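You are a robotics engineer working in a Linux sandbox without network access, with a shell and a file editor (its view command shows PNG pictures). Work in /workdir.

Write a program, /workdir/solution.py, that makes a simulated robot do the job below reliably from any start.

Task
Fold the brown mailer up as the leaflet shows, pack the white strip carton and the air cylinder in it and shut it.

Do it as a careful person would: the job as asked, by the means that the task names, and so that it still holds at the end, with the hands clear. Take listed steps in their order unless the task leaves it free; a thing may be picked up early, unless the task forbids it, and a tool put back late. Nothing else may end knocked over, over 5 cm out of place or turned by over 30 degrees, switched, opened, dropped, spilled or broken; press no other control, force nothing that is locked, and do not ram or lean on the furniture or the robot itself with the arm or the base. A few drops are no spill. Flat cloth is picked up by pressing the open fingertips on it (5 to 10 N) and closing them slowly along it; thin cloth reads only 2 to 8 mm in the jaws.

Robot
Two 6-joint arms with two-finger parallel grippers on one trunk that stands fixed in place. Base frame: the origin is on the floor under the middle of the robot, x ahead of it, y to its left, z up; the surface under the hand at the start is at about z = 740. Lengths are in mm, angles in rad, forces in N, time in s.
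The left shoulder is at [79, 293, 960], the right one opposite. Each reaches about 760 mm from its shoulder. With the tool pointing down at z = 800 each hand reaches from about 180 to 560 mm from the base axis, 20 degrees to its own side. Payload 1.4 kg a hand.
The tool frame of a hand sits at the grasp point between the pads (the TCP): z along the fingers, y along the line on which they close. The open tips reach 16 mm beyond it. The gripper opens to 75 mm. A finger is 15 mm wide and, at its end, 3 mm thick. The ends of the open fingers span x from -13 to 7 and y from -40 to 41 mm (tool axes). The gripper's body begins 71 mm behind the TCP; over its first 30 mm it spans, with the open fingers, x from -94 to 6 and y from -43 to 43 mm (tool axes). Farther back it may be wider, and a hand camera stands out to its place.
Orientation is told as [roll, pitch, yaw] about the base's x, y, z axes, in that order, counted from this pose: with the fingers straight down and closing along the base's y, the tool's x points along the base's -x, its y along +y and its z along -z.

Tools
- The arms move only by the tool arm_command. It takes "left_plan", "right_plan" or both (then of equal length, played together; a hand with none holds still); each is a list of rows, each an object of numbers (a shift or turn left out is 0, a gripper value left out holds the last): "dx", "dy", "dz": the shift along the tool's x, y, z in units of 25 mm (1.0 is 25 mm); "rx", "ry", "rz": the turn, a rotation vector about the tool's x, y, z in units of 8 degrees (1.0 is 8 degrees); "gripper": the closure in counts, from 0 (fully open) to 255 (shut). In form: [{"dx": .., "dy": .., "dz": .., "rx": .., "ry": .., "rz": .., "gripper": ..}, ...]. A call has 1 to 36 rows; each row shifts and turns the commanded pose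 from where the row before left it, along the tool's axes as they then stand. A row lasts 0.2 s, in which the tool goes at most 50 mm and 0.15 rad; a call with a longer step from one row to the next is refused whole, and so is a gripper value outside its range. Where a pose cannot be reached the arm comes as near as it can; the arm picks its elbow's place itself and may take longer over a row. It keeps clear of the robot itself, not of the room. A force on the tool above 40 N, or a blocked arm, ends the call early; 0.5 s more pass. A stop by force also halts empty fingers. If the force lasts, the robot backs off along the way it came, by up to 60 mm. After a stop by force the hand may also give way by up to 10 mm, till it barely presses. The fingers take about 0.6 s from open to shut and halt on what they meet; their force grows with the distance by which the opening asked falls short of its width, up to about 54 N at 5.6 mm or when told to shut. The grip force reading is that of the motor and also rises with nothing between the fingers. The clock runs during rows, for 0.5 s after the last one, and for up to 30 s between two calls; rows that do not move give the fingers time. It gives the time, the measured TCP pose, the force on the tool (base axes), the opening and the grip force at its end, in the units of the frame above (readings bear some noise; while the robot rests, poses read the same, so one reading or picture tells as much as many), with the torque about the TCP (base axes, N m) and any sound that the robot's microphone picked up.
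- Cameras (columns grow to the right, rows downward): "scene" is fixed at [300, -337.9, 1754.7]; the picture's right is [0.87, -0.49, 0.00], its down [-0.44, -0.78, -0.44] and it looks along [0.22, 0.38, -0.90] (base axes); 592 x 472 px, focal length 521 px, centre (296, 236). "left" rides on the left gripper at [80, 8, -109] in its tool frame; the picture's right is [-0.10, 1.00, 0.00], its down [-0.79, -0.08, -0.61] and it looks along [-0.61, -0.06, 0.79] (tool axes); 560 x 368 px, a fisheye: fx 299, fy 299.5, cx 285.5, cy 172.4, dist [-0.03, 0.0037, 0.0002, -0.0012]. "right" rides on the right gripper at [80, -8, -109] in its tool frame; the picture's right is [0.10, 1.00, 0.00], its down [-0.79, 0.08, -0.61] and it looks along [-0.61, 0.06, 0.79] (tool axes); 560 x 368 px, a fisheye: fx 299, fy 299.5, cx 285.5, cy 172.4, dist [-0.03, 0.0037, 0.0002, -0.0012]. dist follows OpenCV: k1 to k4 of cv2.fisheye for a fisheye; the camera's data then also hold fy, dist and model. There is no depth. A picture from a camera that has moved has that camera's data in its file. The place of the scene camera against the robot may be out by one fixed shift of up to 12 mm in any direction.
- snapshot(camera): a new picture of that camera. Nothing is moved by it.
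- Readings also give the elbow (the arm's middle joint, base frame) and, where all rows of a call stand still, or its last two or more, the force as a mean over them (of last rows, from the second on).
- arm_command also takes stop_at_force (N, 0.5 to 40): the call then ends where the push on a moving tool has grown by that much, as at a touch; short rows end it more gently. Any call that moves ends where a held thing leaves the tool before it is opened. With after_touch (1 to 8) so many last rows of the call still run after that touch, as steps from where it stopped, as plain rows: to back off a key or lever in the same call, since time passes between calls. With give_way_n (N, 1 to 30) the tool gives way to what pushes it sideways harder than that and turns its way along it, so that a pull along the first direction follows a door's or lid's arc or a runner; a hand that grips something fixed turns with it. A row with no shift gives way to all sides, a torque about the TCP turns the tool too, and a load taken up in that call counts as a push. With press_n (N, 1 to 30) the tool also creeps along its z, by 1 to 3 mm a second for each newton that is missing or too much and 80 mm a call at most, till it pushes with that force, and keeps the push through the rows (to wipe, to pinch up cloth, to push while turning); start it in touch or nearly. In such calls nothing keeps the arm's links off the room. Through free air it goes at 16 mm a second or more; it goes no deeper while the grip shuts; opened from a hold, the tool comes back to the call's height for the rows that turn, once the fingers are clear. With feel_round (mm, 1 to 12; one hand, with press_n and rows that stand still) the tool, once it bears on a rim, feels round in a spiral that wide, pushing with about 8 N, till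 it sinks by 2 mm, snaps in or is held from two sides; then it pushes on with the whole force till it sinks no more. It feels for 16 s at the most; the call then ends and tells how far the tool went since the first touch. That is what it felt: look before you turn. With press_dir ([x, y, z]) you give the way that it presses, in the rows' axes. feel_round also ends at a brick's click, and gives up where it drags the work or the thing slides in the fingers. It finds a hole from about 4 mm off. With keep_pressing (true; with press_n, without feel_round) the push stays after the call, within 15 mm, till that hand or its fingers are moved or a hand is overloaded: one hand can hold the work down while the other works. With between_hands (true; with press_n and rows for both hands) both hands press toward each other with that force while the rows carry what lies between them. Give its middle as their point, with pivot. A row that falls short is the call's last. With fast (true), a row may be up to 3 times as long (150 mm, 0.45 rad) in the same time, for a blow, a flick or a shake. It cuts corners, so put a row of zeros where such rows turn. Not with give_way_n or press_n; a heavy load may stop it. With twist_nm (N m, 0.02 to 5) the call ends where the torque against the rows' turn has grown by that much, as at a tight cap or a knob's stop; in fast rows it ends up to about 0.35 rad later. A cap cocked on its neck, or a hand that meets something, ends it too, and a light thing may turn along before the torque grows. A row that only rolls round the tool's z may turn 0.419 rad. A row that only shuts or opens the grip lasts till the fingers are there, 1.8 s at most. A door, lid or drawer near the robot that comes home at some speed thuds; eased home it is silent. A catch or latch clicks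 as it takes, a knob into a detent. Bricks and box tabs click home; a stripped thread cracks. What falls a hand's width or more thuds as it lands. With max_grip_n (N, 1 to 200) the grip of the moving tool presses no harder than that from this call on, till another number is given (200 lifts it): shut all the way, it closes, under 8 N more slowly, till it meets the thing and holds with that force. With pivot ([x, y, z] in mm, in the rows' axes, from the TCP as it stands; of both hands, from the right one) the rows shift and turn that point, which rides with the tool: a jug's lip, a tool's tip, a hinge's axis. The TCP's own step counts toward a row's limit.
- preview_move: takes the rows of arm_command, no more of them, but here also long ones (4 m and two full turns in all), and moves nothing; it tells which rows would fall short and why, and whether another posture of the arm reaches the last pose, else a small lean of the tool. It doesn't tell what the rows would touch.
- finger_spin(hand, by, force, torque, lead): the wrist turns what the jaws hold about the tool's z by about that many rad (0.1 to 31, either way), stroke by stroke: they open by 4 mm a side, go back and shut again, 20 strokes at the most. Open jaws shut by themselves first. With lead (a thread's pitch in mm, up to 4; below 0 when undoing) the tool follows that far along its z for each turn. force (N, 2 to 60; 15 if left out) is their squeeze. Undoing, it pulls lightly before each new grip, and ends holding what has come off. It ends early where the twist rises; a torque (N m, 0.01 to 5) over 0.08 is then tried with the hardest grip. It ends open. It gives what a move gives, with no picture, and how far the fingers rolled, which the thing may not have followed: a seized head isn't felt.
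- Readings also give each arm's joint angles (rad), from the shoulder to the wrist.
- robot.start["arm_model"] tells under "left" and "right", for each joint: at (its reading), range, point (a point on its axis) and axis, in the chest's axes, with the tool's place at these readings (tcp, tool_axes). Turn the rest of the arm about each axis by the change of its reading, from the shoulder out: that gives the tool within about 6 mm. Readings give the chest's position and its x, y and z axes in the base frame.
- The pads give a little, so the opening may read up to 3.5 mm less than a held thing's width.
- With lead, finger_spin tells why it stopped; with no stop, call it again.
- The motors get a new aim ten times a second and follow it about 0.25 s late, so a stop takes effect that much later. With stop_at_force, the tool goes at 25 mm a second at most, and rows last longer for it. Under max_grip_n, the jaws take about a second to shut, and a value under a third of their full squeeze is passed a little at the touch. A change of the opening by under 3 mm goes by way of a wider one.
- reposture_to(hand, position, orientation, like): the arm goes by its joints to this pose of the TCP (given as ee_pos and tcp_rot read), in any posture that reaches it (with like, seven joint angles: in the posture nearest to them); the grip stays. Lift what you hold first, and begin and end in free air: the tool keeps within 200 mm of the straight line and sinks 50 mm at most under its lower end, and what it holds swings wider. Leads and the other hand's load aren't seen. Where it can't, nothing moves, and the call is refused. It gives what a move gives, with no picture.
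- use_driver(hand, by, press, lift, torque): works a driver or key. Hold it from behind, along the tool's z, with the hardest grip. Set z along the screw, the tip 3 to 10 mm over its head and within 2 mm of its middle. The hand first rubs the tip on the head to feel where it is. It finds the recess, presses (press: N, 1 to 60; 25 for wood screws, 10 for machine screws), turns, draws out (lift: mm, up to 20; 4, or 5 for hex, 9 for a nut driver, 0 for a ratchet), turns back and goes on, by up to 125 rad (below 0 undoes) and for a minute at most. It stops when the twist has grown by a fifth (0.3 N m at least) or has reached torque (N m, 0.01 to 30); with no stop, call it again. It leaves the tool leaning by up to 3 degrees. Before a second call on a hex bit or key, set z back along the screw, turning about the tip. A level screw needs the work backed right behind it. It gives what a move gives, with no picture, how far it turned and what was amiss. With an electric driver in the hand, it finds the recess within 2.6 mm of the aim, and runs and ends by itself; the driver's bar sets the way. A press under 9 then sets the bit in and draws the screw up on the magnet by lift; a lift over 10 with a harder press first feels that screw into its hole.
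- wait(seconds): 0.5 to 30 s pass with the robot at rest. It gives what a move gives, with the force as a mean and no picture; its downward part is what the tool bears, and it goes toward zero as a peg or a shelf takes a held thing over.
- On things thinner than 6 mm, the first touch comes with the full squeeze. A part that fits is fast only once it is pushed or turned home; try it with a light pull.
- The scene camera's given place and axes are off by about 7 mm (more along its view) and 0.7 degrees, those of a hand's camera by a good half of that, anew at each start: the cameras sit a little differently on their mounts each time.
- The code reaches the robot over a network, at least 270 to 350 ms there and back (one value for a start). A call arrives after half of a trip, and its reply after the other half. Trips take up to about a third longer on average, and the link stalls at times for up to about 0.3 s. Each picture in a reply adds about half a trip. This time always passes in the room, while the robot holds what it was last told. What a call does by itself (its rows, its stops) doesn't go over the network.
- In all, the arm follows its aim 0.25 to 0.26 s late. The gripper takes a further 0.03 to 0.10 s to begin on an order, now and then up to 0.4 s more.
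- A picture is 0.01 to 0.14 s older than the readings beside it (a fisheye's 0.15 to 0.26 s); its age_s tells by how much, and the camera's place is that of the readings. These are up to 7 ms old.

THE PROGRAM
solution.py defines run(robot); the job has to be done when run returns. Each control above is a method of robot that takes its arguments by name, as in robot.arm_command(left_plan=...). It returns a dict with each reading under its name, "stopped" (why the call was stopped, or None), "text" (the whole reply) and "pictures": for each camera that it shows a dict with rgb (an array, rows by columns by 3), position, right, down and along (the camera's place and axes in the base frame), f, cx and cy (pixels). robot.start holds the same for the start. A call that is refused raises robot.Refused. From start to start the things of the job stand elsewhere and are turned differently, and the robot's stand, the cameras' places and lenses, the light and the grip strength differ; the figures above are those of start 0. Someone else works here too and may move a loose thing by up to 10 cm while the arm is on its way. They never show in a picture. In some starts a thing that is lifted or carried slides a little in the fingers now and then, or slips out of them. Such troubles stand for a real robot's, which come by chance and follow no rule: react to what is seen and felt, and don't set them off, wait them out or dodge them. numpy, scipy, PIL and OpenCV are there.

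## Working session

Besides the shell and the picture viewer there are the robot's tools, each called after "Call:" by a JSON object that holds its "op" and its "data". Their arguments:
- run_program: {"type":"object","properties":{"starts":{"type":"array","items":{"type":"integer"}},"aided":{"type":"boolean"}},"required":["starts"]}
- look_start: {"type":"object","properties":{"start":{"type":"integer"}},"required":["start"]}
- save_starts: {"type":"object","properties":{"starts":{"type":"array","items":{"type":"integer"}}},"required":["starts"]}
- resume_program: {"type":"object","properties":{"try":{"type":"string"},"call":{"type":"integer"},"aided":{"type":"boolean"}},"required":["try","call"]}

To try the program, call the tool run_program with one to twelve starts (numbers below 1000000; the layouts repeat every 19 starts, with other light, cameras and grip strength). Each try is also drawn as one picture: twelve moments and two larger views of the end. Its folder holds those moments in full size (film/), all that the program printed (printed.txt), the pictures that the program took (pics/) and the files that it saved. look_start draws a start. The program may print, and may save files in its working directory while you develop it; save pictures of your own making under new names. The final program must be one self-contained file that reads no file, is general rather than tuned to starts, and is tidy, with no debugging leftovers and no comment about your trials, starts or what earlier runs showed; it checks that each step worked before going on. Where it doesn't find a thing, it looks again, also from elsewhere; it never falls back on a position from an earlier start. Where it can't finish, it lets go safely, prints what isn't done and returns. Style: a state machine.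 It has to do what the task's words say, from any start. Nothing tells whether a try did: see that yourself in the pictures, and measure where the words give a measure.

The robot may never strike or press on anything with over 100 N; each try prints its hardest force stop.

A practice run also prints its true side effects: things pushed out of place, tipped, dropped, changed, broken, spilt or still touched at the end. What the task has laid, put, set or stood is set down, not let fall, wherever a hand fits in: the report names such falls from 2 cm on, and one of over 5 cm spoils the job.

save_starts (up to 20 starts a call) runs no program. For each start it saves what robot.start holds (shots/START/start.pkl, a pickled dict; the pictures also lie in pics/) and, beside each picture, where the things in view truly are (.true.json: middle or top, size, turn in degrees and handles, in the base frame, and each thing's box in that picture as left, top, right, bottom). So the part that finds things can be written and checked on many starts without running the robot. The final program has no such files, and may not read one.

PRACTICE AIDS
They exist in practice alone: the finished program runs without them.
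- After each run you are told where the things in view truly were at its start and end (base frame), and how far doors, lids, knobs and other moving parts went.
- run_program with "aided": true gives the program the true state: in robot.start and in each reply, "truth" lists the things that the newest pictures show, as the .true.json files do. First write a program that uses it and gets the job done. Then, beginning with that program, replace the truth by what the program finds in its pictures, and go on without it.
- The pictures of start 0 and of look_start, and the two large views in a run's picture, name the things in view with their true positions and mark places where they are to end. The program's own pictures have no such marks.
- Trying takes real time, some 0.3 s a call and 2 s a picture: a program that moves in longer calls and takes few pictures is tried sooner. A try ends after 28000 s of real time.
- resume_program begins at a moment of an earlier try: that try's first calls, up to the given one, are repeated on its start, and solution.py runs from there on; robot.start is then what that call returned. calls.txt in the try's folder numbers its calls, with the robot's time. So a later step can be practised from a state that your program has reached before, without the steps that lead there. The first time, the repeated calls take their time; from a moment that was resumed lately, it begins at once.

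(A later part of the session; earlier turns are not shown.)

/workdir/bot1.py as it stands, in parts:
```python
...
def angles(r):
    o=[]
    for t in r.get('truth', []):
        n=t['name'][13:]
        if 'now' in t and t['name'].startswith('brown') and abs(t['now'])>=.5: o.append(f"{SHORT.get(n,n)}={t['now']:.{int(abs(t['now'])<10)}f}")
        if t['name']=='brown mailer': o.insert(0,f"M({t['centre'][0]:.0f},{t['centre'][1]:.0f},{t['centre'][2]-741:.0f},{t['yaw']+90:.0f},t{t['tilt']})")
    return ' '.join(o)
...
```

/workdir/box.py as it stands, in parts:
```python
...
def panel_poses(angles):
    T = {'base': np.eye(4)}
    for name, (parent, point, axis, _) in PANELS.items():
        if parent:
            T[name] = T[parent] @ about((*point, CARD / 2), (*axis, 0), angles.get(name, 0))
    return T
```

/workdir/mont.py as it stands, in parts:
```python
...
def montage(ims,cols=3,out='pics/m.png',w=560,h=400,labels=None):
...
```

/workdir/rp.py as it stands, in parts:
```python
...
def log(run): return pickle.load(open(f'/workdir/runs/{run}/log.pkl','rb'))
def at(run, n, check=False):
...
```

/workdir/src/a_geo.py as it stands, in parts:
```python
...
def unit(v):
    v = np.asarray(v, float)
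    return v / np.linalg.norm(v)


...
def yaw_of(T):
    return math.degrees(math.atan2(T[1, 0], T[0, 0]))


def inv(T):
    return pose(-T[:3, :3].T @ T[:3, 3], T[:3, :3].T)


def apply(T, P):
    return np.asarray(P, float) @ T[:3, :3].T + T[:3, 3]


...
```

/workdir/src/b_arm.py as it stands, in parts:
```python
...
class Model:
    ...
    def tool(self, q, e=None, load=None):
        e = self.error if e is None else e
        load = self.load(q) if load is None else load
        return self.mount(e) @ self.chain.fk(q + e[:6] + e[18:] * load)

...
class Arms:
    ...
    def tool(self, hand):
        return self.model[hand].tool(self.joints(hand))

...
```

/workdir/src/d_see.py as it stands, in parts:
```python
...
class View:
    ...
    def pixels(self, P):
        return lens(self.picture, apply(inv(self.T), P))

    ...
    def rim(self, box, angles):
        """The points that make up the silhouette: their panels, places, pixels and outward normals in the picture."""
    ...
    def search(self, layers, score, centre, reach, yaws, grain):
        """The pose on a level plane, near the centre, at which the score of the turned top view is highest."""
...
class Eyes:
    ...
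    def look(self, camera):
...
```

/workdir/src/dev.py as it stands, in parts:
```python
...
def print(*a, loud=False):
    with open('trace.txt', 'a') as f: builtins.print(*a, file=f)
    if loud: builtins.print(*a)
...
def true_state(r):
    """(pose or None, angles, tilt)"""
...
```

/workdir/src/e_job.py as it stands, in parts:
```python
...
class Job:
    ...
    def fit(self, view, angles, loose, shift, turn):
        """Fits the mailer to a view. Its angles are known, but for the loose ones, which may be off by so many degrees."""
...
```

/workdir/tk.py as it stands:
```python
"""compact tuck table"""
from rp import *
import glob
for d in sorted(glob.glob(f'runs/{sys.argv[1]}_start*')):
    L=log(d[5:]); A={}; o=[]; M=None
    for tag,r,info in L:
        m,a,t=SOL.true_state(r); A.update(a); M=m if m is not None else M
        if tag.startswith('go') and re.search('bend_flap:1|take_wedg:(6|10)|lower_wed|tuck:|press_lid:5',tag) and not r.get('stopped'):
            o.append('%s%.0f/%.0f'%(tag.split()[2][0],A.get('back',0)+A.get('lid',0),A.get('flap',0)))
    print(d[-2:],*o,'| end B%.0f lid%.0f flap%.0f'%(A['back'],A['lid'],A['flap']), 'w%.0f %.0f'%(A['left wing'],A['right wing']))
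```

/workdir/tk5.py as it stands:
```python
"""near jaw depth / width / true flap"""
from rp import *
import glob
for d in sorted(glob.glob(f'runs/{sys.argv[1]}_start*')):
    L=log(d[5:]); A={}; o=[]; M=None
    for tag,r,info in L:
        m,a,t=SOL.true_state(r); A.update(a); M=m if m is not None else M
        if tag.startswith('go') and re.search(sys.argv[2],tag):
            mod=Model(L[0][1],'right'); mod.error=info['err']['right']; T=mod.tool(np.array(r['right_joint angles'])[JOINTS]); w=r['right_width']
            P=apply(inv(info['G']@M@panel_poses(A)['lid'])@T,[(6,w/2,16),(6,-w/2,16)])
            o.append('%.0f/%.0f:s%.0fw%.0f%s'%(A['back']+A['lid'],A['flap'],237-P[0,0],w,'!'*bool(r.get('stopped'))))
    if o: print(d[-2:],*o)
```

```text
truly, at the start (base frame, mm): brown mailer middle [433.0, -60.0, 741.0], turned -119.0 degrees; white strip carton middle [460.0, -418.0, 750.0], turned 128.0 degrees; brown mailer inside top [436.0, -62.0, 743.0], turned -119.0 degrees; air cylinder middle [467.0, 251.0, 749.0], turned 15.0 degrees; brown mailer right wall top middle [350.0, -208.0, 741.0], turned to 0.0 degrees (shut 90.0, open 0.0); brown mailer right outer wall middle [367.0, -178.0, 741.0], turned to -0.0 degrees (shut 90.0, open 0.0); brown mailer right inner wall middle [334.0, -238.0, 741.0], turned to 0.0 degrees (shut 90.0, open 0.0); brown mailer right front ear middle [293.0, -127.0, 741.0], turned to -0.0 degrees (shut 90.0, open 0.0); brown mailer left front ear middle [416.0, 94.0, 741.0], turned to -0.0 degrees (shut 90.0, open 0.0); brown mailer right back ear middle [449.0, -213.0, 741.0], turned to 0.0 degrees (shut 90.0, open 0.0); brown mailer front wall middle [354.0, -16.0, 741.0], turned to 0.0 degrees (shut 90.0, open 0.0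); brown mailer left outer wall middle [498.0, 58.0, 741.0], turned to -0.0 degrees (shut 90.0, open 0.0); brown mailer back wall middle [512.0, -104.0, 741.0], turned to -0.0 degrees (shut 90.0, open 0.0); brown mailer right lid wing middle [534.0, -248.0, 741.0], turned to 0.0 degrees (shut 90.0, open 0.0); brown mailer left wall top middle [515.0, 89.0, 741.0], turned to 0.0 degrees (shut 90.0, open 0.0); brown mailer left inner wall middle [532.0, 119.0, 741.0], turned to 0.0 degrees (shut 90.0, open 0.0)
truly, at the end (base frame, mm): brown mailer middle [406.0, 21.0, 741.0], turned -90.0 degrees; leaflet middle [348.0, 522.0, 873.0], turned -178.0 degrees; brown mailer left wall top middle [406.0, 122.0, 805.0], turned to 78.7 degrees (shut 90.0, open 0.0); red plug gauge middle [532.0, -558.0, 782.0], turned -90.0 degrees; brown mailer left front ear middle [370.0, 121.0, 774.0], turned to 89.5 degrees (shut 90.0, open 0.0); green plug gauge middle [532.0, -628.0, 782.0], turned -90.0 degrees; brown mailer left outer wall middle [406.0, 125.0, 773.0], turned to 89.6 degrees (shut 90.0, open 0.0); brown mailer left inner wall middle [406.0, 118.0, 775.0], turned to 100.5 degrees (shut 90.0, open 0.0)
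truly, parts that move: brown mailer right wall top turns from 90 (shut) to 0 (open) degrees: 0 at the start, -0.6 to 80.7 on the way, 78.9 at the end; brown mailer right outer wall turns from 90 (shut) to 0 (open) degrees: -0 at the start, -0 to 90.4 on the way, 89.6 at the end; brown mailer right inner wall turns from 90 (shut) to 0 (open) degrees: 0 at the start, -0.2 to 135.8 on the way, 100.4 at the end; brown mailer right front ear turns from 90 (shut) to 0 (open) degrees: -0 at the start, -5.7 to 142.6 on the way, 89.5 at the end; brown mailer left front ear turns from 90 (shut) to 0 (open) degrees: -0 at the start, -5.7 to 147.2 on the way, 89.5 at the end; brown mailer right back ear turns from 90 (shut) to 0 (open) degrees: 0 at the start, -8 to 133.6 on the way, 89.5 at the end; brown mailer front wall turns from 90 (shut) to 0 (open) degrees: 0 at the start, 0 to 137.6 on the way, 83.4 at the end; brown mailer left outer wall turns from 90 (shut) to 0 (open) degrees: -0 at the start, -0.6 to 90.6 on the way, 89.6 at the end
END shut t=1128 ['M(406,21,0.0)', 'LFe=90', 'Li=100', 'Lo=90', 'Lt=79']

start 108: the program ran to its end; ended at 1129 s after 418 calls; force stops 0; side effects: none; picture: runs/061_start108/film.png
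truly, at the start (base frame, mm): brown mailer middle [237.0, -3.0, 741.0], turned -84.0 degrees; white strip carton middle [483.0, -280.0, 750.0], turned -22.0 degrees; brown mailer inside top [241.0, -2.0, 743.0], turned -84.0 degrees; air cylinder middle [222.0, 322.0, 749.0], turned -94.0 degrees; brown mailer right back ear middle [339.0, -119.0, 741.0], turned to 0.0 degrees (shut 90.0, open 0.0); brown mailer left lid wing middle [403.0, 131.0, 741.0], turned to 0.0 degrees (shut 90.0, open 0.0); brown mailer left back ear middle [312.0, 132.0, 741.0], turned to 0.0 degrees (shut 90.0, open 0.0); brown mailer right outer wall middle [251.0, -137.0, 741.0], turned to -0.0 degrees (shut 90.0, open 0.0); brown mailer right wall top middle [255.0, -172.0, 741.0], turned to 0.0 degrees (shut 90.0, open 0.0); brown mailer back wall middle [327.0, 7.0, 741.0], turned to -0.0 degrees (shut 90.0, open 0.0); brown mailer right lid wing middle [428.0, -98.0, 741.0], turned to 0.0 degrees (shut 90.0, open 0.0); brown mailer right inner wall middle [259.0, -206.0, 741.0], turned to 0.0 degrees (shut 90.0, open 0.0); brown mailer left outer wall middle [222.0, 131.0, 741.0], turned to -0.0 degrees (shut 90.0, open 0.0); brown mailer left wall top middle [218.0, 166.0, 741.0], turned to 0.0 degrees (shut 90.0, open 0.0); brown mailer lid middle [415.0, 16.0, 741.0], turned to -0.0 degrees (shut 90.0, open 0.0); brown mailer left inner wall middle [215.0, 200.0, 741.0], turned to 0.0 degrees (shut 90.0, open 0.0)
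truly, at the end (base frame, mm): brown mailer middle [394.0, 6.0, 741.0], turned -91.0 degrees; green plug gauge middle [382.0, -528.0, 782.0], turned -90.0 degrees; red plug gauge middle [382.0, -458.0, 782.0], turned -90.0 degrees; leaflet middle [195.0, 611.0, 873.0], turned 180.0 degrees; yellow oil bottle middle [412.0, -602.0, 790.0], turned -90.0 degrees; brown mailer left wall top middle [396.0, 106.0, 805.0], turned to 78.4 degrees (shut 90.0, open 0.0); brown mailer left front ear middle [359.0, 106.0, 775.0], turned to 89.6 degrees (shut 90.0, open 0.0); brown mailer left outer wall middle [396.0, 109.0, 773.0], turned to 89.6 degrees (shut 90.0, open 0.0); brown mailer left inner wall middle [396.0, 102.0, 775.0], turned to 100.9 degrees (shut 90.0, open 0.0)
truly, parts that move: brown mailer right back ear turns from 90 (shut) to 0 (open) degrees: 0 at the start, -9.8 to 133.4 on the way, 89.5 at the end; brown mailer left lid wing turns from 90 (shut) to 0 (open) degrees: 0 at the start, 0 to 146.3 on the way, 89.1 at the end; brown mailer left back ear turns from 90 (shut) to 0 (open) degrees: 0 at the start, -9.8 to 146.6 on the way, 89.5 at the end; brown mailer right outer wall turns from 90 (shut) to 0 (open) degrees: -0 at the start, -0.1 to 90.4 on the way, 89.6 at the end; brown mailer right wall top turns from 90 (shut) to 0 (open) degrees: 0 at the start, 0 to 80.4 on the way, 78.5 at the end; brown mailer back wall turns from 90 (shut) to 0 (open) degrees: -0 at the start, -0 to 139.6 on the way, 87.6 at the end; brown mailer right lid wing turns from 90 (shut) to 0 (open) degrees: 0 at the start, 0 to 141.7 on the way, 89.1 at the end; brown mailer right inner wall turns from 90 (shut) to 0 (open) degrees: 0 at the start, -0.1 to 133.7 on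 the way, 100.7 at the end
END shut t=1129 ['M(394,6,-1.0)', 'LFe=90', 'Li=101', 'Lo=90', 'Lt=78', 'Lw=89']

start 110: the program ran to its end; ended at 1034 s after 398 calls; force stops 0; side effects: none; picture: runs/061_start110/film.png
truly, at the start (base frame, mm): brown mailer middle [398.0, 80.0, 741.0], turned -59.0 degrees; white strip carton middle [493.0, -311.0, 750.0], turned 63.0 degrees; brown mailer inside top [401.0, 82.0, 743.0], turned -59.0 degrees; air cylinder middle [455.0, 320.0, 749.0], turned 66.0 degrees; leaflet middle [295.0, 611.0, 873.0], turned 180.0 degrees; red plug gauge middle [482.0, -458.0, 782.0], turned -90.0 degrees; green plug gauge middle [482.0, -528.0, 782.0], turned -90.0 degrees; brown mailer left inner wall middle [292.0, 254.0, 741.0], turned to 0.0 degrees (shut 90.0, open 0.0); yellow oil bottle middle [512.0, -602.0, 790.0], turned -90.0 degrees; brown mailer left wall top middle [310.0, 225.0, 741.0], turned to 0.0 degrees (shut 90.0, open 0.0); brown mailer left back ear middle [409.0, 234.0, 741.0], turned to 0.0 degrees (shut 90.0, open 0.0); brown mailer left outer wall middle [328.0, 195.0, 741.0], turned to -0.0 degrees (shut 90.0, open 0.0); brown mailer left lid wing middle [492.0, 272.0, 741.0], turned to 0.0 degrees (shut 90.0, open 0.0); brown mailer left front ear middle [256.0, 142.0, 741.0], turned to -0.0 degrees (shut 90.0, open 0.0)
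truly, at the end (base frame, mm): brown mailer middle [393.0, 26.0, 741.0], turned -92.0 degrees; leaflet middle [295.0, 611.0, 873.0], turned 180.0 degrees; green plug gauge middle [482.0, -528.0, 782.0], turned -90.0 degrees; red plug gauge middle [482.0, -458.0, 782.0], turned -90.0 degrees; brown mailer left wall top middle [396.0, 126.0, 805.0], turned to 77.6 degrees (shut 90.0, open 0.0); yellow oil bottle middle [512.0, -602.0, 790.0], turned -90.0 degrees; brown mailer left front ear middle [360.0, 127.0, 774.0], turned to 89.5 degrees (shut 90.0, open 0.0); brown mailer left outer wall middle [396.0, 130.0, 773.0], turned to 89.7 degrees (shut 90.0, open 0.0); brown mailer left inner wall middle [396.0, 123.0, 775.0], turned to 101.6 degrees (shut 90.0, open 0.0)
truly, parts that move: brown mailer left inner wall turns from 90 (shut) to 0 (open) degrees: 0 at the start, 0 to 131.5 on the way, 101.6 at the end; brown mailer left wall top turns from 90 (shut) to 0 (open) degrees: 0 at the start, 0 to 80 on the way, 77.6 at the end; brown mailer left back ear turns from 90 (shut) to 0 (open) degrees: 0 at the start, -8.3 to 151.8 on the way, 89.5 at the end; brown mailer left outer wall turns from 90 (shut) to 0 (open) degrees: -0 at the start, -0 to 90.5 on the way, 89.7 at the end; brown mailer left lid wing turns from 90 (shut) to 0 (open) degrees: 0 at the start, 0 to 147.3 on the way, 89.1 at the end; brown mailer left front ear turns from 90 (shut) to 0 (open) degrees: -0 at the start, -9 to 148.7 on the way, 89.5 at the end; brown mailer back wall turns from 90 (shut) to 0 (open) degrees: -0 at the start, -0 to 138.8 on the way, 91.2 at the end; brown mailer lid turns from 90 (shut) to 0 (open) degrees: -0 at the start, -0 to 91.1 on the way, 91.1 at the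 end
END shut t=1034 ['M(393,26,-2.0)', 'LFe=90', 'Li=102', 'Lo=90', 'Lt=78']

start 111: the program ran to its end; ended at 1086 s after 414 calls; force stops 0; side effects: none; picture: runs/061_start111/film.png
truly, at the start (base frame, mm): brown mailer middle [349.0, -28.0, 741.0], turned -73.0 degrees; white strip carton middle [549.0, -312.0, 750.0], turned -122.0 degrees; brown mailer inside top [353.0, -26.0, 743.0], turned -73.0 degrees; air cylinder middle [518.0, 346.0, 749.0], turned -21.0 degrees; leaflet middle [295.0, 561.0, 873.0], turned 180.0 degrees; red plug gauge middle [482.0, -508.0, 782.0], turned -90.0 degrees; green plug gauge middle [482.0, -578.0, 782.0], turned -90.0 degrees; yellow oil bottle middle [512.0, -652.0, 790.0], turned -90.0 degrees; brown mailer right inner wall middle [409.0, -223.0, 741.0], turned to 0.0 degrees (shut 90.0, open 0.0); brown mailer right front ear middle [301.0, -174.0, 741.0], turned to -0.0 degrees (shut 90.0, open 0.0); brown mailer left inner wall middle [289.0, 168.0, 741.0], turned to 0.0 degrees (shut 90.0, open 0.0); brown mailer right wall top middle [399.0, -190.0, 741.0], turned to 0.0 degrees (shut 90.0, open 0.0); tabbed strip middle [512.0, 841.0, 770.0], turned -90.0 degrees; tabbed strip middle [545.0, 841.0, 770.0], turned -90.0 degrees; brown mailer right outer wall middle [388.0, -157.0, 741.0], turned to -0.0 degrees (shut 90.0, open 0.0); brown mailer left wall top middle [299.0, 135.0, 741.0], turned to 0.0 degrees (shut 90.0, open 0.0)
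truly, at the end (base frame, mm): brown mailer middle [397.0, 19.0, 741.0], turned -90.0 degrees; leaflet middle [295.0, 561.0, 873.0], turned 180.0 degrees; red plug gauge middle [482.0, -508.0, 782.0], turned -90.0 degrees; green plug gauge middle [482.0, -578.0, 782.0], turned -90.0 degrees; brown mailer left wall top middle [397.0, 119.0, 805.0], turned to 77.9 degrees (shut 90.0, open 0.0); brown mailer left front ear middle [361.0, 119.0, 774.0], turned to 89.5 degrees (shut 90.0, open 0.0); yellow oil bottle middle [512.0, -652.0, 790.0], turned -90.0 degrees; brown mailer left outer wall middle [397.0, 123.0, 773.0], turned to 89.6 degrees (shut 90.0, open 0.0); brown mailer left inner wall middle [397.0, 116.0, 775.0], turned to 101.3 degrees (shut 90.0, open 0.0)
truly, parts that move: brown mailer right inner wall turns from 90 (shut) to 0 (open) degrees: 0 at the start, 0 to 135.2 on the way, 97.7 at the end; brown mailer right front ear turns from 90 (shut) to 0 (open) degrees: -0 at the start, -8.4 to 145.4 on the way, 89.6 at the end; brown mailer left inner wall turns from 90 (shut) to 0 (open) degrees: 0 at the start, 0 to 132.3 on the way, 101.3 at the end; brown mailer right wall top turns from 90 (shut) to 0 (open) degrees: 0 at the start, 0 to 86 on the way, 81.6 at the end; brown mailer right outer wall turns from 90 (shut) to 0 (open) degrees: -0 at the start, -0.1 to 90.4 on the way, 89.6 at the end; brown mailer left wall top turns from 90 (shut) to 0 (open) degrees: 0 at the start, 0 to 80 on the way, 77.9 at the end; brown mailer left back ear turns from 90 (shut) to 0 (open) degrees: 0 at the start, -8.9 to 150.6 on the way, 89.5 at the end; brown mailer left lid wing turns from 90 (shut) to 0 (open) degrees: 0 at the start, -0.1 to 146.1 on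 the way, 89.1 at the end
END shut t=1086 ['M(397,19,0.0)', 'LFe=90', 'Li=101', 'Lo=90', 'Lt=78']

start 112: the program ran to its end; ended at 1025 s after 393 calls; force stops 0; side effects: none; picture: runs/061_start112/film.png
truly, at the start (base frame, mm): brown mailer middle [298.0, -78.0, 741.0], turned -55.0 degrees; white strip carton middle [450.0, -396.0, 750.0], turned 138.0 degrees; brown mailer inside top [302.0, -76.0, 743.0], turned -55.0 degrees; air cylinder middle [353.0, 300.0, 749.0], turned 133.0 degrees; brown mailer left outer wall middle [222.0, 33.0, 741.0], turned to -0.0 degrees (shut 90.0, open 0.0); brown mailer left back ear middle [300.0, 76.0, 741.0], turned to 0.0 degrees (shut 90.0, open 0.0); brown mailer left wall top middle [202.0, 62.0, 741.0], turned to 0.0 degrees (shut 90.0, open 0.0); green plug gauge middle [432.0, -578.0, 782.0], turned -90.0 degrees; brown mailer left inner wall middle [182.0, 90.0, 741.0], turned to 0.0 degrees (shut 90.0, open 0.0); brown mailer back wall middle [373.0, -26.0, 741.0], turned to -0.0 degrees (shut 90.0, open 0.0); red plug gauge middle [432.0, -508.0, 782.0], turned -90.0 degrees; brown mailer left front ear middle [153.0, -25.0, 741.0], turned to -0.0 degrees (shut 90.0, open 0.0); brown mailer left lid wing middle [381.0, 119.0, 741.0], turned to 0.0 degrees (shut 90.0, open 0.0); yellow oil bottle middle [462.0, -652.0, 790.0], turned -90.0 degrees; brown mailer front wall middle [224.0, -129.0, 741.0], turned to 0.0 degrees (shut 90.0, open 0.0); brown mailer lid middle [446.0, 24.0, 741.0], turned to -0.0 degrees (shut 90.0, open 0.0)
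truly, at the end (base frame, mm): brown mailer middle [397.0, 22.0, 741.0], turned -90.0 degrees; leaflet middle [245.0, 561.0, 873.0], turned 180.0 degrees; red plug gauge middle [432.0, -508.0, 782.0], turned -90.0 degrees; green plug gauge middle [432.0, -578.0, 782.0], turned -90.0 degrees; yellow oil bottle middle [462.0, -652.0, 790.0], turned -90.0 degrees; brown mailer left wall top middle [396.0, 122.0, 805.0], turned to 78.5 degrees (shut 90.0, open 0.0); brown mailer left front ear middle [359.0, 121.0, 775.0], turned to 89.6 degrees (shut 90.0, open 0.0); brown mailer left outer wall middle [396.0, 125.0, 773.0], turned to 89.6 degrees (shut 90.0, open 0.0); brown mailer left inner wall middle [396.0, 118.0, 775.0], turned to 100.7 degrees (shut 90.0, open 0.0)
truly, parts that move: brown mailer left outer wall turns from 90 (shut) to 0 (open) degrees: -0 at the start, -0 to 90.8 on the way, 89.6 at the end; brown mailer left back ear turns from 90 (shut) to 0 (open) degrees: 0 at the start, -9.8 to 151 on the way, 89.5 at the end; brown mailer left wall top turns from 90 (shut) to 0 (open) degrees: 0 at the start, 0 to 80.5 on the way, 78.5 at the end; brown mailer left inner wall turns from 90 (shut) to 0 (open) degrees: 0 at the start, 0 to 132.5 on the way, 100.7 at the end; brown mailer back wall turns from 90 (shut) to 0 (open) degrees: -0 at the start, -0 to 139.6 on the way, 87.3 at the end; brown mailer left front ear turns from 90 (shut) to 0 (open) degrees: -0 at the start, -7.1 to 151.9 on the way, 89.6 at the end; brown mailer left lid wing turns from 90 (shut) to 0 (open) degrees: 0 at the start, 0 to 146.5 on the way, 89.1 at the end; brown mailer front wall turns from 90 (shut) to 0 (open) degrees: 0 at the start, 0 to 138.3 on the way, 83.4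 at the end
END shut t=1025 ['M(397,22,0.0)', 'LFe=90', 'Li=101', 'Lo=90', 'Lt=78']

start 113: the program ran to its end; ended at 1192 s after 471 calls; force stops 0; side effects: none; picture: runs/061_start113/film.png
truly, at the start (base frame, mm): brown mailer middle [398.0, 30.0, 742.0], turned -109.0 degrees; white strip carton middle [615.0, -351.0, 750.0], turned -3.0 degrees; brown mailer inside top [402.0, 29.0, 743.0], turned -109.0 degrees; air cylinder middle [395.0, 284.0, 751.0], turned 98.0 degrees; brown mailer left front ear middle [356.0, 179.0, 741.0], turned to -0.0 degrees (shut 90.0, open 0.0); brown mailer front wall middle [313.0, 60.0, 741.0], turned to 0.0 degrees (shut 90.0, open 0.0); brown mailer left outer wall middle [443.0, 157.0, 741.0], turned to -0.0 degrees (shut 90.0, open 0.0); brown mailer left wall top middle [455.0, 190.0, 741.0], turned to 0.0 degrees (shut 90.0, open 0.0); brown mailer left inner wall middle [466.0, 222.0, 741.0], turned to 0.0 degrees (shut 90.0, open 0.0); red plug gauge middle [532.0, -508.0, 782.0], turned -90.0 degrees; brown mailer right front ear middle [272.0, -59.0, 741.0], turned to 0.0 degrees (shut 90.0, open 0.0); green plug gauge middle [532.0, -578.0, 782.0], turned -90.0 degrees; brown mailer left back ear middle [524.0, 119.0, 742.0], turned to 0.0 degrees (shut 90.0, open 0.0); brown mailer back wall middle [484.0, 0.0, 742.0], turned to -0.0 degrees (shut 90.0, open 0.0); brown mailer right outer wall middle [353.0, -97.0, 742.0], turned to -0.0 degrees (shut 90.0, open 0.0); brown mailer right inner wall middle [330.0, -163.0, 742.0], turned to 0.0 degrees (shut 90.0, open 0.0)
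truly, at the end (base frame, mm): brown mailer middle [403.0, 18.0, 741.0], turned -92.0 degrees; leaflet middle [345.0, 561.0, 873.0], turned 180.0 degrees; brown mailer left wall top middle [407.0, 118.0, 805.0], turned to 78.0 degrees (shut 90.0, open 0.0); brown mailer left front ear middle [370.0, 120.0, 775.0], turned to 89.6 degrees (shut 90.0, open 0.0); green plug gauge middle [532.0, -578.0, 782.0], turned -90.0 degrees; red plug gauge middle [532.0, -508.0, 782.0], turned -90.0 degrees; brown mailer left outer wall middle [407.0, 122.0, 773.0], turned to 89.7 degrees (shut 90.0, open 0.0); brown mailer left inner wall middle [407.0, 115.0, 775.0], turned to 101.2 degrees (shut 90.0, open 0.0); yellow oil bottle middle [562.0, -652.0, 790.0], turned -90.0 degrees
truly, parts that move: brown mailer left front ear turns from 90 (shut) to 0 (open) degrees: -0 at the start, -5.1 to 147.9 on the way, 89.6 at the end; brown mailer front wall turns from 90 (shut) to 0 (open) degrees: 0 at the start, 0 to 137.3 on the way, 83.4 at the end; brown mailer left outer wall turns from 90 (shut) to 0 (open) degrees: -0 at the start, -0.7 to 90.6 on the way, 89.7 at the end; brown mailer left wall top turns from 90 (shut) to 0 (open) degrees: 0 at the start, 0 to 80.2 on the way, 78 at the end; brown mailer left inner wall turns from 90 (shut) to 0 (open) degrees: 0 at the start, 0 to 130.2 on the way, 101.2 at the end; brown mailer right front ear turns from 90 (shut) to 0 (open) degrees: 0 at the start, -5.1 to 145.7 on the way, 89.6 at the end; brown mailer left back ear turns from 90 (shut) to 0 (open) degrees: 0 at the start, -7.7 to 149.5 on the way, 89.5 at the end; brown mailer back wall turns from 90 (shut) to 0 (open) degrees: -0 at the start, -0 to 138.6 on the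 way, 89.1 at the end
TROUBLE 249 roll_side left a move was cut short (stopped in row 4 (left hand): the held thing left the tool; the commanded pose [('roll_side', 1576), ('latch', 1589), ('move', 945)]
END shut t=1192 ['M(403,18,-2.0)', 'LFe=90', 'Li=101', 'Lo=90', 'Lt=78']
```

```bash
cd /workdir; python3 tk5.py 061 'take_wedg:(9|15|16)|lower_wed' | cut -c1-330; for d in runs/061_start*; do echo ${d: -3} $(grep -E "^   flap" $d/trace.txt | awk '{printf "%s(%s) ",$2,$4; g=$5} END{print "G" g}') $(grep -A1 -E "shut:4" $d/trace.txt | grep see | awk '{print $2,$6,$7}'); done; python3 tk.py 061 | sed 's/.*|//' | tr '\n' ';'; grep item runs/061_start105/trace.txt | head -4
```

```text
00 106/105:s11w43 107/115:s15w37 106/117:s18w38 113/119:s19w38 121/119:s18w38 130/118:s18w38 139/117:s17w39 146/117:s17w38 154/115:s16w38 160/114:s15w38 162/114:s15w38
01 108/102:s9w42 111/104:s9w39 111/104:s10w39 111/113:s13w35 111/113:s14w35 118/115:s14w35 126/115:s14w35 134/115:s14w35 142/114:s14w35 148/114:s12w35 152/112:s12w35 157/110:s11w35 161/109:s9w36
03 106/105:s13w42 111/104:s11w39 111/104:s11w39 111/109:s13w35 111/109:s13w35 118/110:s13w35 126/110:s13w35 134/110:s13w35 142/109:s12w35 142/109:s11w35! 149/106:s11w35 155/105:s11w35 159/105:s10w35 160/104:s8w35
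06 109/101:s7w42 112/103:s8w39 111/106:s9w39 111/113:s13w35 111/113:s13w35 111/118:s15w31 111/118:s15w31 118/121:s15w31 126/121:s15w31 134/120:s16w31 142/120:s15w31 148/119:s16w31 152/118:s15w31 157/117:s14w32 160/116:s14w32
08 108/103:s9w42 108/114:s15w37 105/120:s20w39 111/122:s22w39 118/125:s24w38 126/124:s24w38 135/124:s23w39 143/123:s22w39 154/120:s19w39 160/118:s18w39 162/118:s18w38
10 107/104:s10w42 110/104:s9w38 110/104:s9w38 110/112:s14w38 110/122:s19w33 110/127:s26w38 115/137:s32w33 121/138:s34w33 128/134:s35w38 138/140:s35w33 148/135:s33w38 157/139:s32w34 159/139:s34w34
11 107/104:s11w43 109/113:s15w38 109/113:s15w38 116/115:s16w38 124/115:s15w38 133/114:s15w38 141/114:s15w38 147/114:s15w38 154/113:s15w38 158/112:s15w38 161/112:s14w38
12 108/102:s9w43 110/104:s10w39 110/104:s11w39 109/118:s18w34 108/119:s19w35 114/120:s19w35 123/120:s19w35 131/120:s18w35 140/119:s17w35 146/119:s17w35 152/118:s16w35 158/117:s15w35 161/116:s14w35
13 108/102:s10w42 110/112:s14w38 109/112:s16w42 115/116:s17w39 123/116:s17w39 132/115:s16w39 140/115:s16w39 145/114:s15w39 153/112:s14w39 157/112:s14w39 159/112:s13w39
98 106/104:s10w42 109/107:s11w38 109/107:s11w38 110/111:s12w35 110/111:s12w35 110/116:s14w31 110/116:s14w31 116/121:s16w31 123/121:s17w31 131/121:s18w31 139/121:s17w31 146/121:s17w31 152/120:s16w31 156/120:s16w31 159/119:s16w31
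99 105/108:s13w43 107/111:s13w38 107/111:s13w38 108/118:s15w34 108/118:s15w34 113/124:s20w34 122/124:s20w34 130/124:s20w34 139/123:s19w35 146/123:s19w35 144/123:s18w34! 154/118:s14w35 159/118:s15w35 161/117:s13w35
100 115(17) G7 0.90 B=88/86 lid=91/96
101 106(10) 120(19) G7 0.88 B=89/? lid=89/94
103 105(9) 123(22) G200 0.92 B=89/87 lid=90/95
105 G
106 110(13) 113(13) 118(15) G200 0.87 B=88/87 lid=91/96
108 119(21) G7 0.89 B=89/? lid=90/95
110 105(9) 123(20) G200 0.76 B=93/91 lid=86/91
111 124(25) G200 0.92 B=89/88 lid=90/95
112 106(10) 121(19) G200 0.95 B=90/87 lid=91/95
113 114(17) G7 0.91 B=90/89 lid=89/93
t98 107(11) 112(13) 115(13) G7 0.89 B=88/? lid=91/96
t99 112(14) 116(16) G200 0.95 B=89/? lid=90/95
 end B86 lid96 flap83 w89 89; end B88 lid94 flap85 w89 89; end B87 lid95 flap84 w89 89; end B-0 lid-0 flap-0 w0 0; end B87 lid96 flap83 w89 89; end B88 lid95 flap84 w89 89; end B91 lid91 flap88 w89 89; end B88 lid95 flap84 w89 89; end B87 lid95 flap84 w89 89; end B89 lid93 flap86 w89 89; end B86 lid96 flap82 w89 89; end B87 lid95 flap84 w89 89;   item carton 0.87 (614,-384,15) err(1.9,0.5,0.8)
   item cylinder 0.31 (623,513,77) err(215.9,-182.0,-42.7)
   item carton 0.87 (614,-384,15) err(1.9,0.5,0.8)
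   item cylinder 0.31 (626,512,77) err(213.3,-184.6,-42.7)
```

```bash
cd /workdir && python3 - <<'E'
from rp import *
import mont
L=log('061_start105')
ims=[r['pictures']['scene']['rgb'] for tag,r,_ in L if tag.startswith('snap') and 'scene' in r['pictures']]
mont.montage([ims[2],ims[2][60:260,60:310]],2,w=760,h=600)
E
```

```text
(no output)
```

View /workdir/pics/m.png

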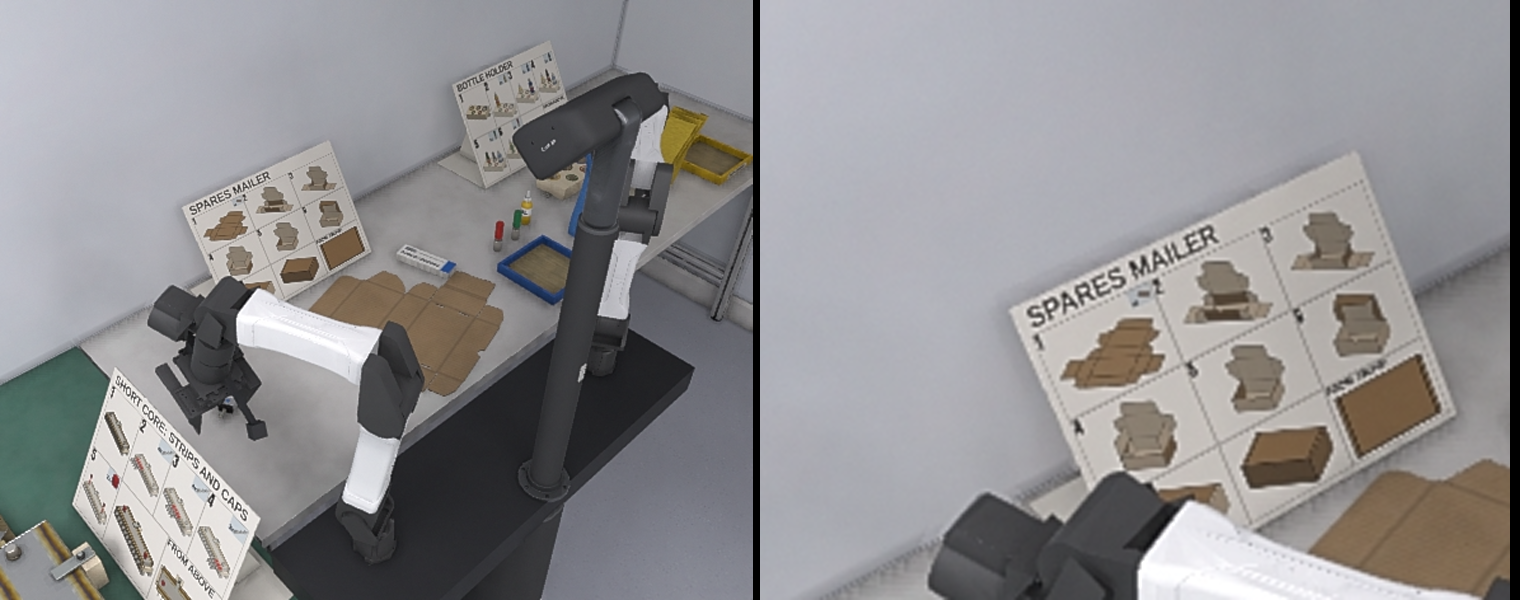

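```bash
cd /workdir && cat > v2.py <<'E'
from rp import *
import glob, mont, time
SOL.print=lambda *a,**k:None
ims=[];lab=[]
for s in (101,103,111,112,98,108):
    d=f'runs/061_start{s}'
    L=log(d[5:]); A={}
    for n,(tag,r,info) in enumerate(L):
        m,a,t=SOL.true_state(r); A.update(a)
        if tag.startswith('snap') and 'flap_in' in tag: last=n,dict(A)
    n,A=last; r=L[n][1]
    j=at(d[5:],n); j.arms.robot.compare=lambda *a:None
    v=j.eyes.look('right')
    f=j.fit(v,{**j.angles,'lid':110-j.angles['back'],'flap':112},{'lid':8,'flap':12},8,2)
    print(s,'true %.0f %.0f'%(A['lid']+A['back'],A['flap']),'fit %.0f %.0f share %.2f'%(f.angles['lid']+f.angles['back'],f.angles['flap'],f.share),(inv(j.box)@f.box)[:2,3].round(0),yaw_of(inv(j.box)@f.box))
    im=r['pictures']['right']['rgb'].copy()
    for uv in v.rim(f.box,f.angles)[2]: cv2.circle(im,tuple(uv.round().astype(int).tolist()),1,(0,255,0),-1)
    ims.append(im[:260,130:480]); lab.append('%s flap %.0f/%.0f'%(s,f.angles['flap'],A['flap']))
    ims.append(np.dstack([np.uint8(127+127*v.card)]*3)[:260,130:480]); lab.append('')
mont.montage(ims,4,w=420,h=312,labels=lab)
E
python3 v2.py
```

```text
101 true 111 113 fit 111 115 share 0.81 [ 6. -3.] -3.965222519220465
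103 true 111 109 fit 109 112 share 0.71 [ 9. -8.] -3.9411061871116364
111 true 109 113 fit 107 115 share 0.62 [ 7. -2.] -3.804699629231152
112 true 108 119 fit 108 121 share 0.66 [ 4. -7.] -3.0360486171857026
98 true 110 116 fit 109 119 share 0.83 [ 6. -4.] -3.7160219941773787
108 true 105 120 fit 104 121 share 0.78 [ 3. -0.] -4.1195013612249785
```

View /workdir/pics/m.png

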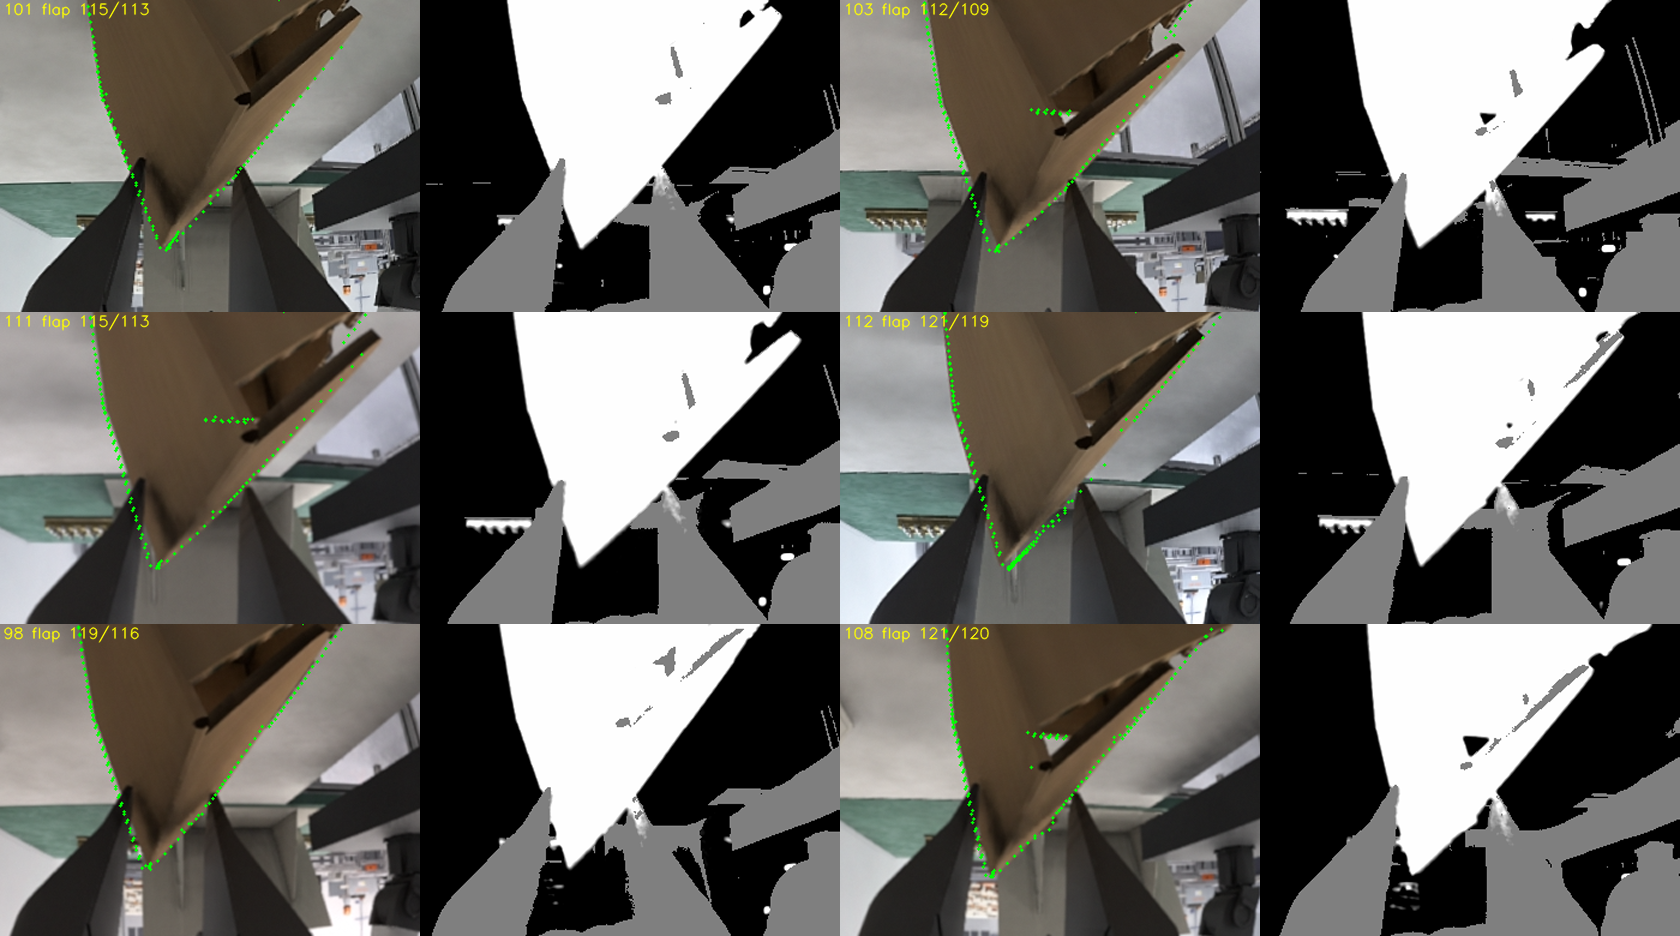

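```bash
cd /workdir && cat > v3.py <<'E'
from rp import *
import glob, mont, time
SOL.print=lambda *a,**k:None
rows=[]
for d in sorted(glob.glob('runs/06[01]_start*')):
    L=log(d[5:]); A={}; M=None
    for n,(tag,r,info) in enumerate(L):
        m,a,t=SOL.true_state(r); A.update(a); M=m if m is not None else M
        if tag.startswith('snap') and re.search('flap_in|take_wedg',tag) and 'right' in r['pictures']:
            j=at(d[5:],n); j.arms.robot.compare=lambda *a:None
            v=j.eyes.look('right'); T=j.arms.tool('right'); w=r['right_width']
            o=[]
            for lid in (103,110):
                f=j.fit(v,{**j.angles,'lid':lid-j.angles['back'],'flap':112},{'lid':8,'flap':12},8,3)
                near,far=apply(inv(f.box@panel_poses(f.angles)['lid'])@T,[(6,w/2,16),(6,-w/2,16)])
                o+=[f.angles['flap'],180-np.degrees(np.arctan2(near[2]-far[2],237-near[0]))]
            blobs=ndimage.label(ndimage.binary_opening(v.card>.5))[0]; k=np.bincount(blobs[:120][blobs[:120]>0]).argmax()
            cx=int(r['pictures']['right']['cx']); ys,xs=np.nonzero(blobs[:,:cx+20]==k); apex=np.array([xs[ys==ys.max()].mean(),ys.max()])
            # crease end in the plane y=88 of the box
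            g=np.stack(np.meshgrid(np.arange(-20,80,.5),[88.],np.arange(130,200,.5)),-1).reshape(-1,3)
            P=g[np.linalg.norm(v.pixels(apply(j.box,g))-apex,axis=1).argmin()]
            a,b=(apply(inv(j.box)@T,[(6,w/2,16),(6,-w/2,16)])-P)[:,::2]
            ang=180-np.degrees(np.arccos(unit(a)@unit(b)))
            rows.append([A['flap'],*o,ang]); print(d[5:],'true %.0f'%A['flap'],(np.array([*o,ang])-A['flap']).round(0),'w%.0f'%w)
R=np.array(rows); E=R[:,1:]-R[:,:1]; print(E.mean(0),E.std(0)); k=R[:,0]<122; print(E[k].mean(0),E[k].std(0))
E
python3 v3.py
```

```text
060_start76 true 115 [ 3.  8. -3.  3.  2.] w28
060_start77 true 129 [-19.   0.  -4.   0.  -3.] w28
060_start78 true 129 [ -4.  -1. -14.   0.   1.] w28
060_start80 true 139 [-29.   6. -11.   6.   9.] w20
060_start82 true 122 [  2.   5. -14.   5.   5.] w27
060_start83 true 117 [3. 4. 2. 3. 4.] w28
060_start85 true 128 [ 1. -0.  1. -1. -1.] w28
060_start87 true 124 [-6. -6. -4. -1.  1.] w27
060_start88 true 116 [ 0.  7.  1.  1. -0.] w28
060_start90 true 120 [2. 6. 2. 6. 4.] w26
060_start92 true 136 [-23.  -1. -23.  -1.  -3.] w28
060_start93 true 132 [3. 5. 3. 5. 3.] w26
061_start100 true 117 [-2. -2.  1. -0. -2.] w38
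061_start101 true 104 [2. 1. 2. 1. 4.] w39
061_start101 true 113 [2. 1. 2. 1. 0.] w35
061_start103 true 104 [-1.  4.  3.  3.  1.] w39
061_start103 true 109 [ 7. 11.  3.  3.  1.] w35
061_start106 true 106 [-2.  4.  1. -1.  3.] w39
061_start106 true 113 [ 2. -0.  2. -0.  2.] w35
061_start106 true 118 [ 3.  0. -5. -0.  2.] w31
061_start108 true 120 [ 1. -0.  1. -0. -2.] w39
061_start110 true 104 [2. 1. 2. 1. 3.] w38
061_start110 true 119 [4. 4. 5. 4. 3.] w33
061_start111 true 113 [11. 11.  2.  0.  0.] w38
061_start112 true 104 [4. 4. 4. 4. 3.] w39
061_start112 true 119 [-1.  0.  4.  2. -0.] w35
061_start113 true 115 [-0. -1. -0. -1. -1.] w42
061_start98 true 107 [ 2.  1.  2.  1. -0.] w38
061_start98 true 111 [ 1.  2.  2.  1. -0.] w35
061_start98 true 116 [-2. -1.  2.  1. -1.] w31
061_start99 true 111 [2. 1. 2. 1. 0.] w38
061_start99 true 118 [ 1. -1.  6. -1. -3.] w34
[-0.9  2.3 -0.7  1.5  1.1] [7.9 3.8 6.3 2.2 2.5]
[1.8 2.8 1.8 1.5 0.9] [2.8 3.6 2.1 1.8 1.9]
```

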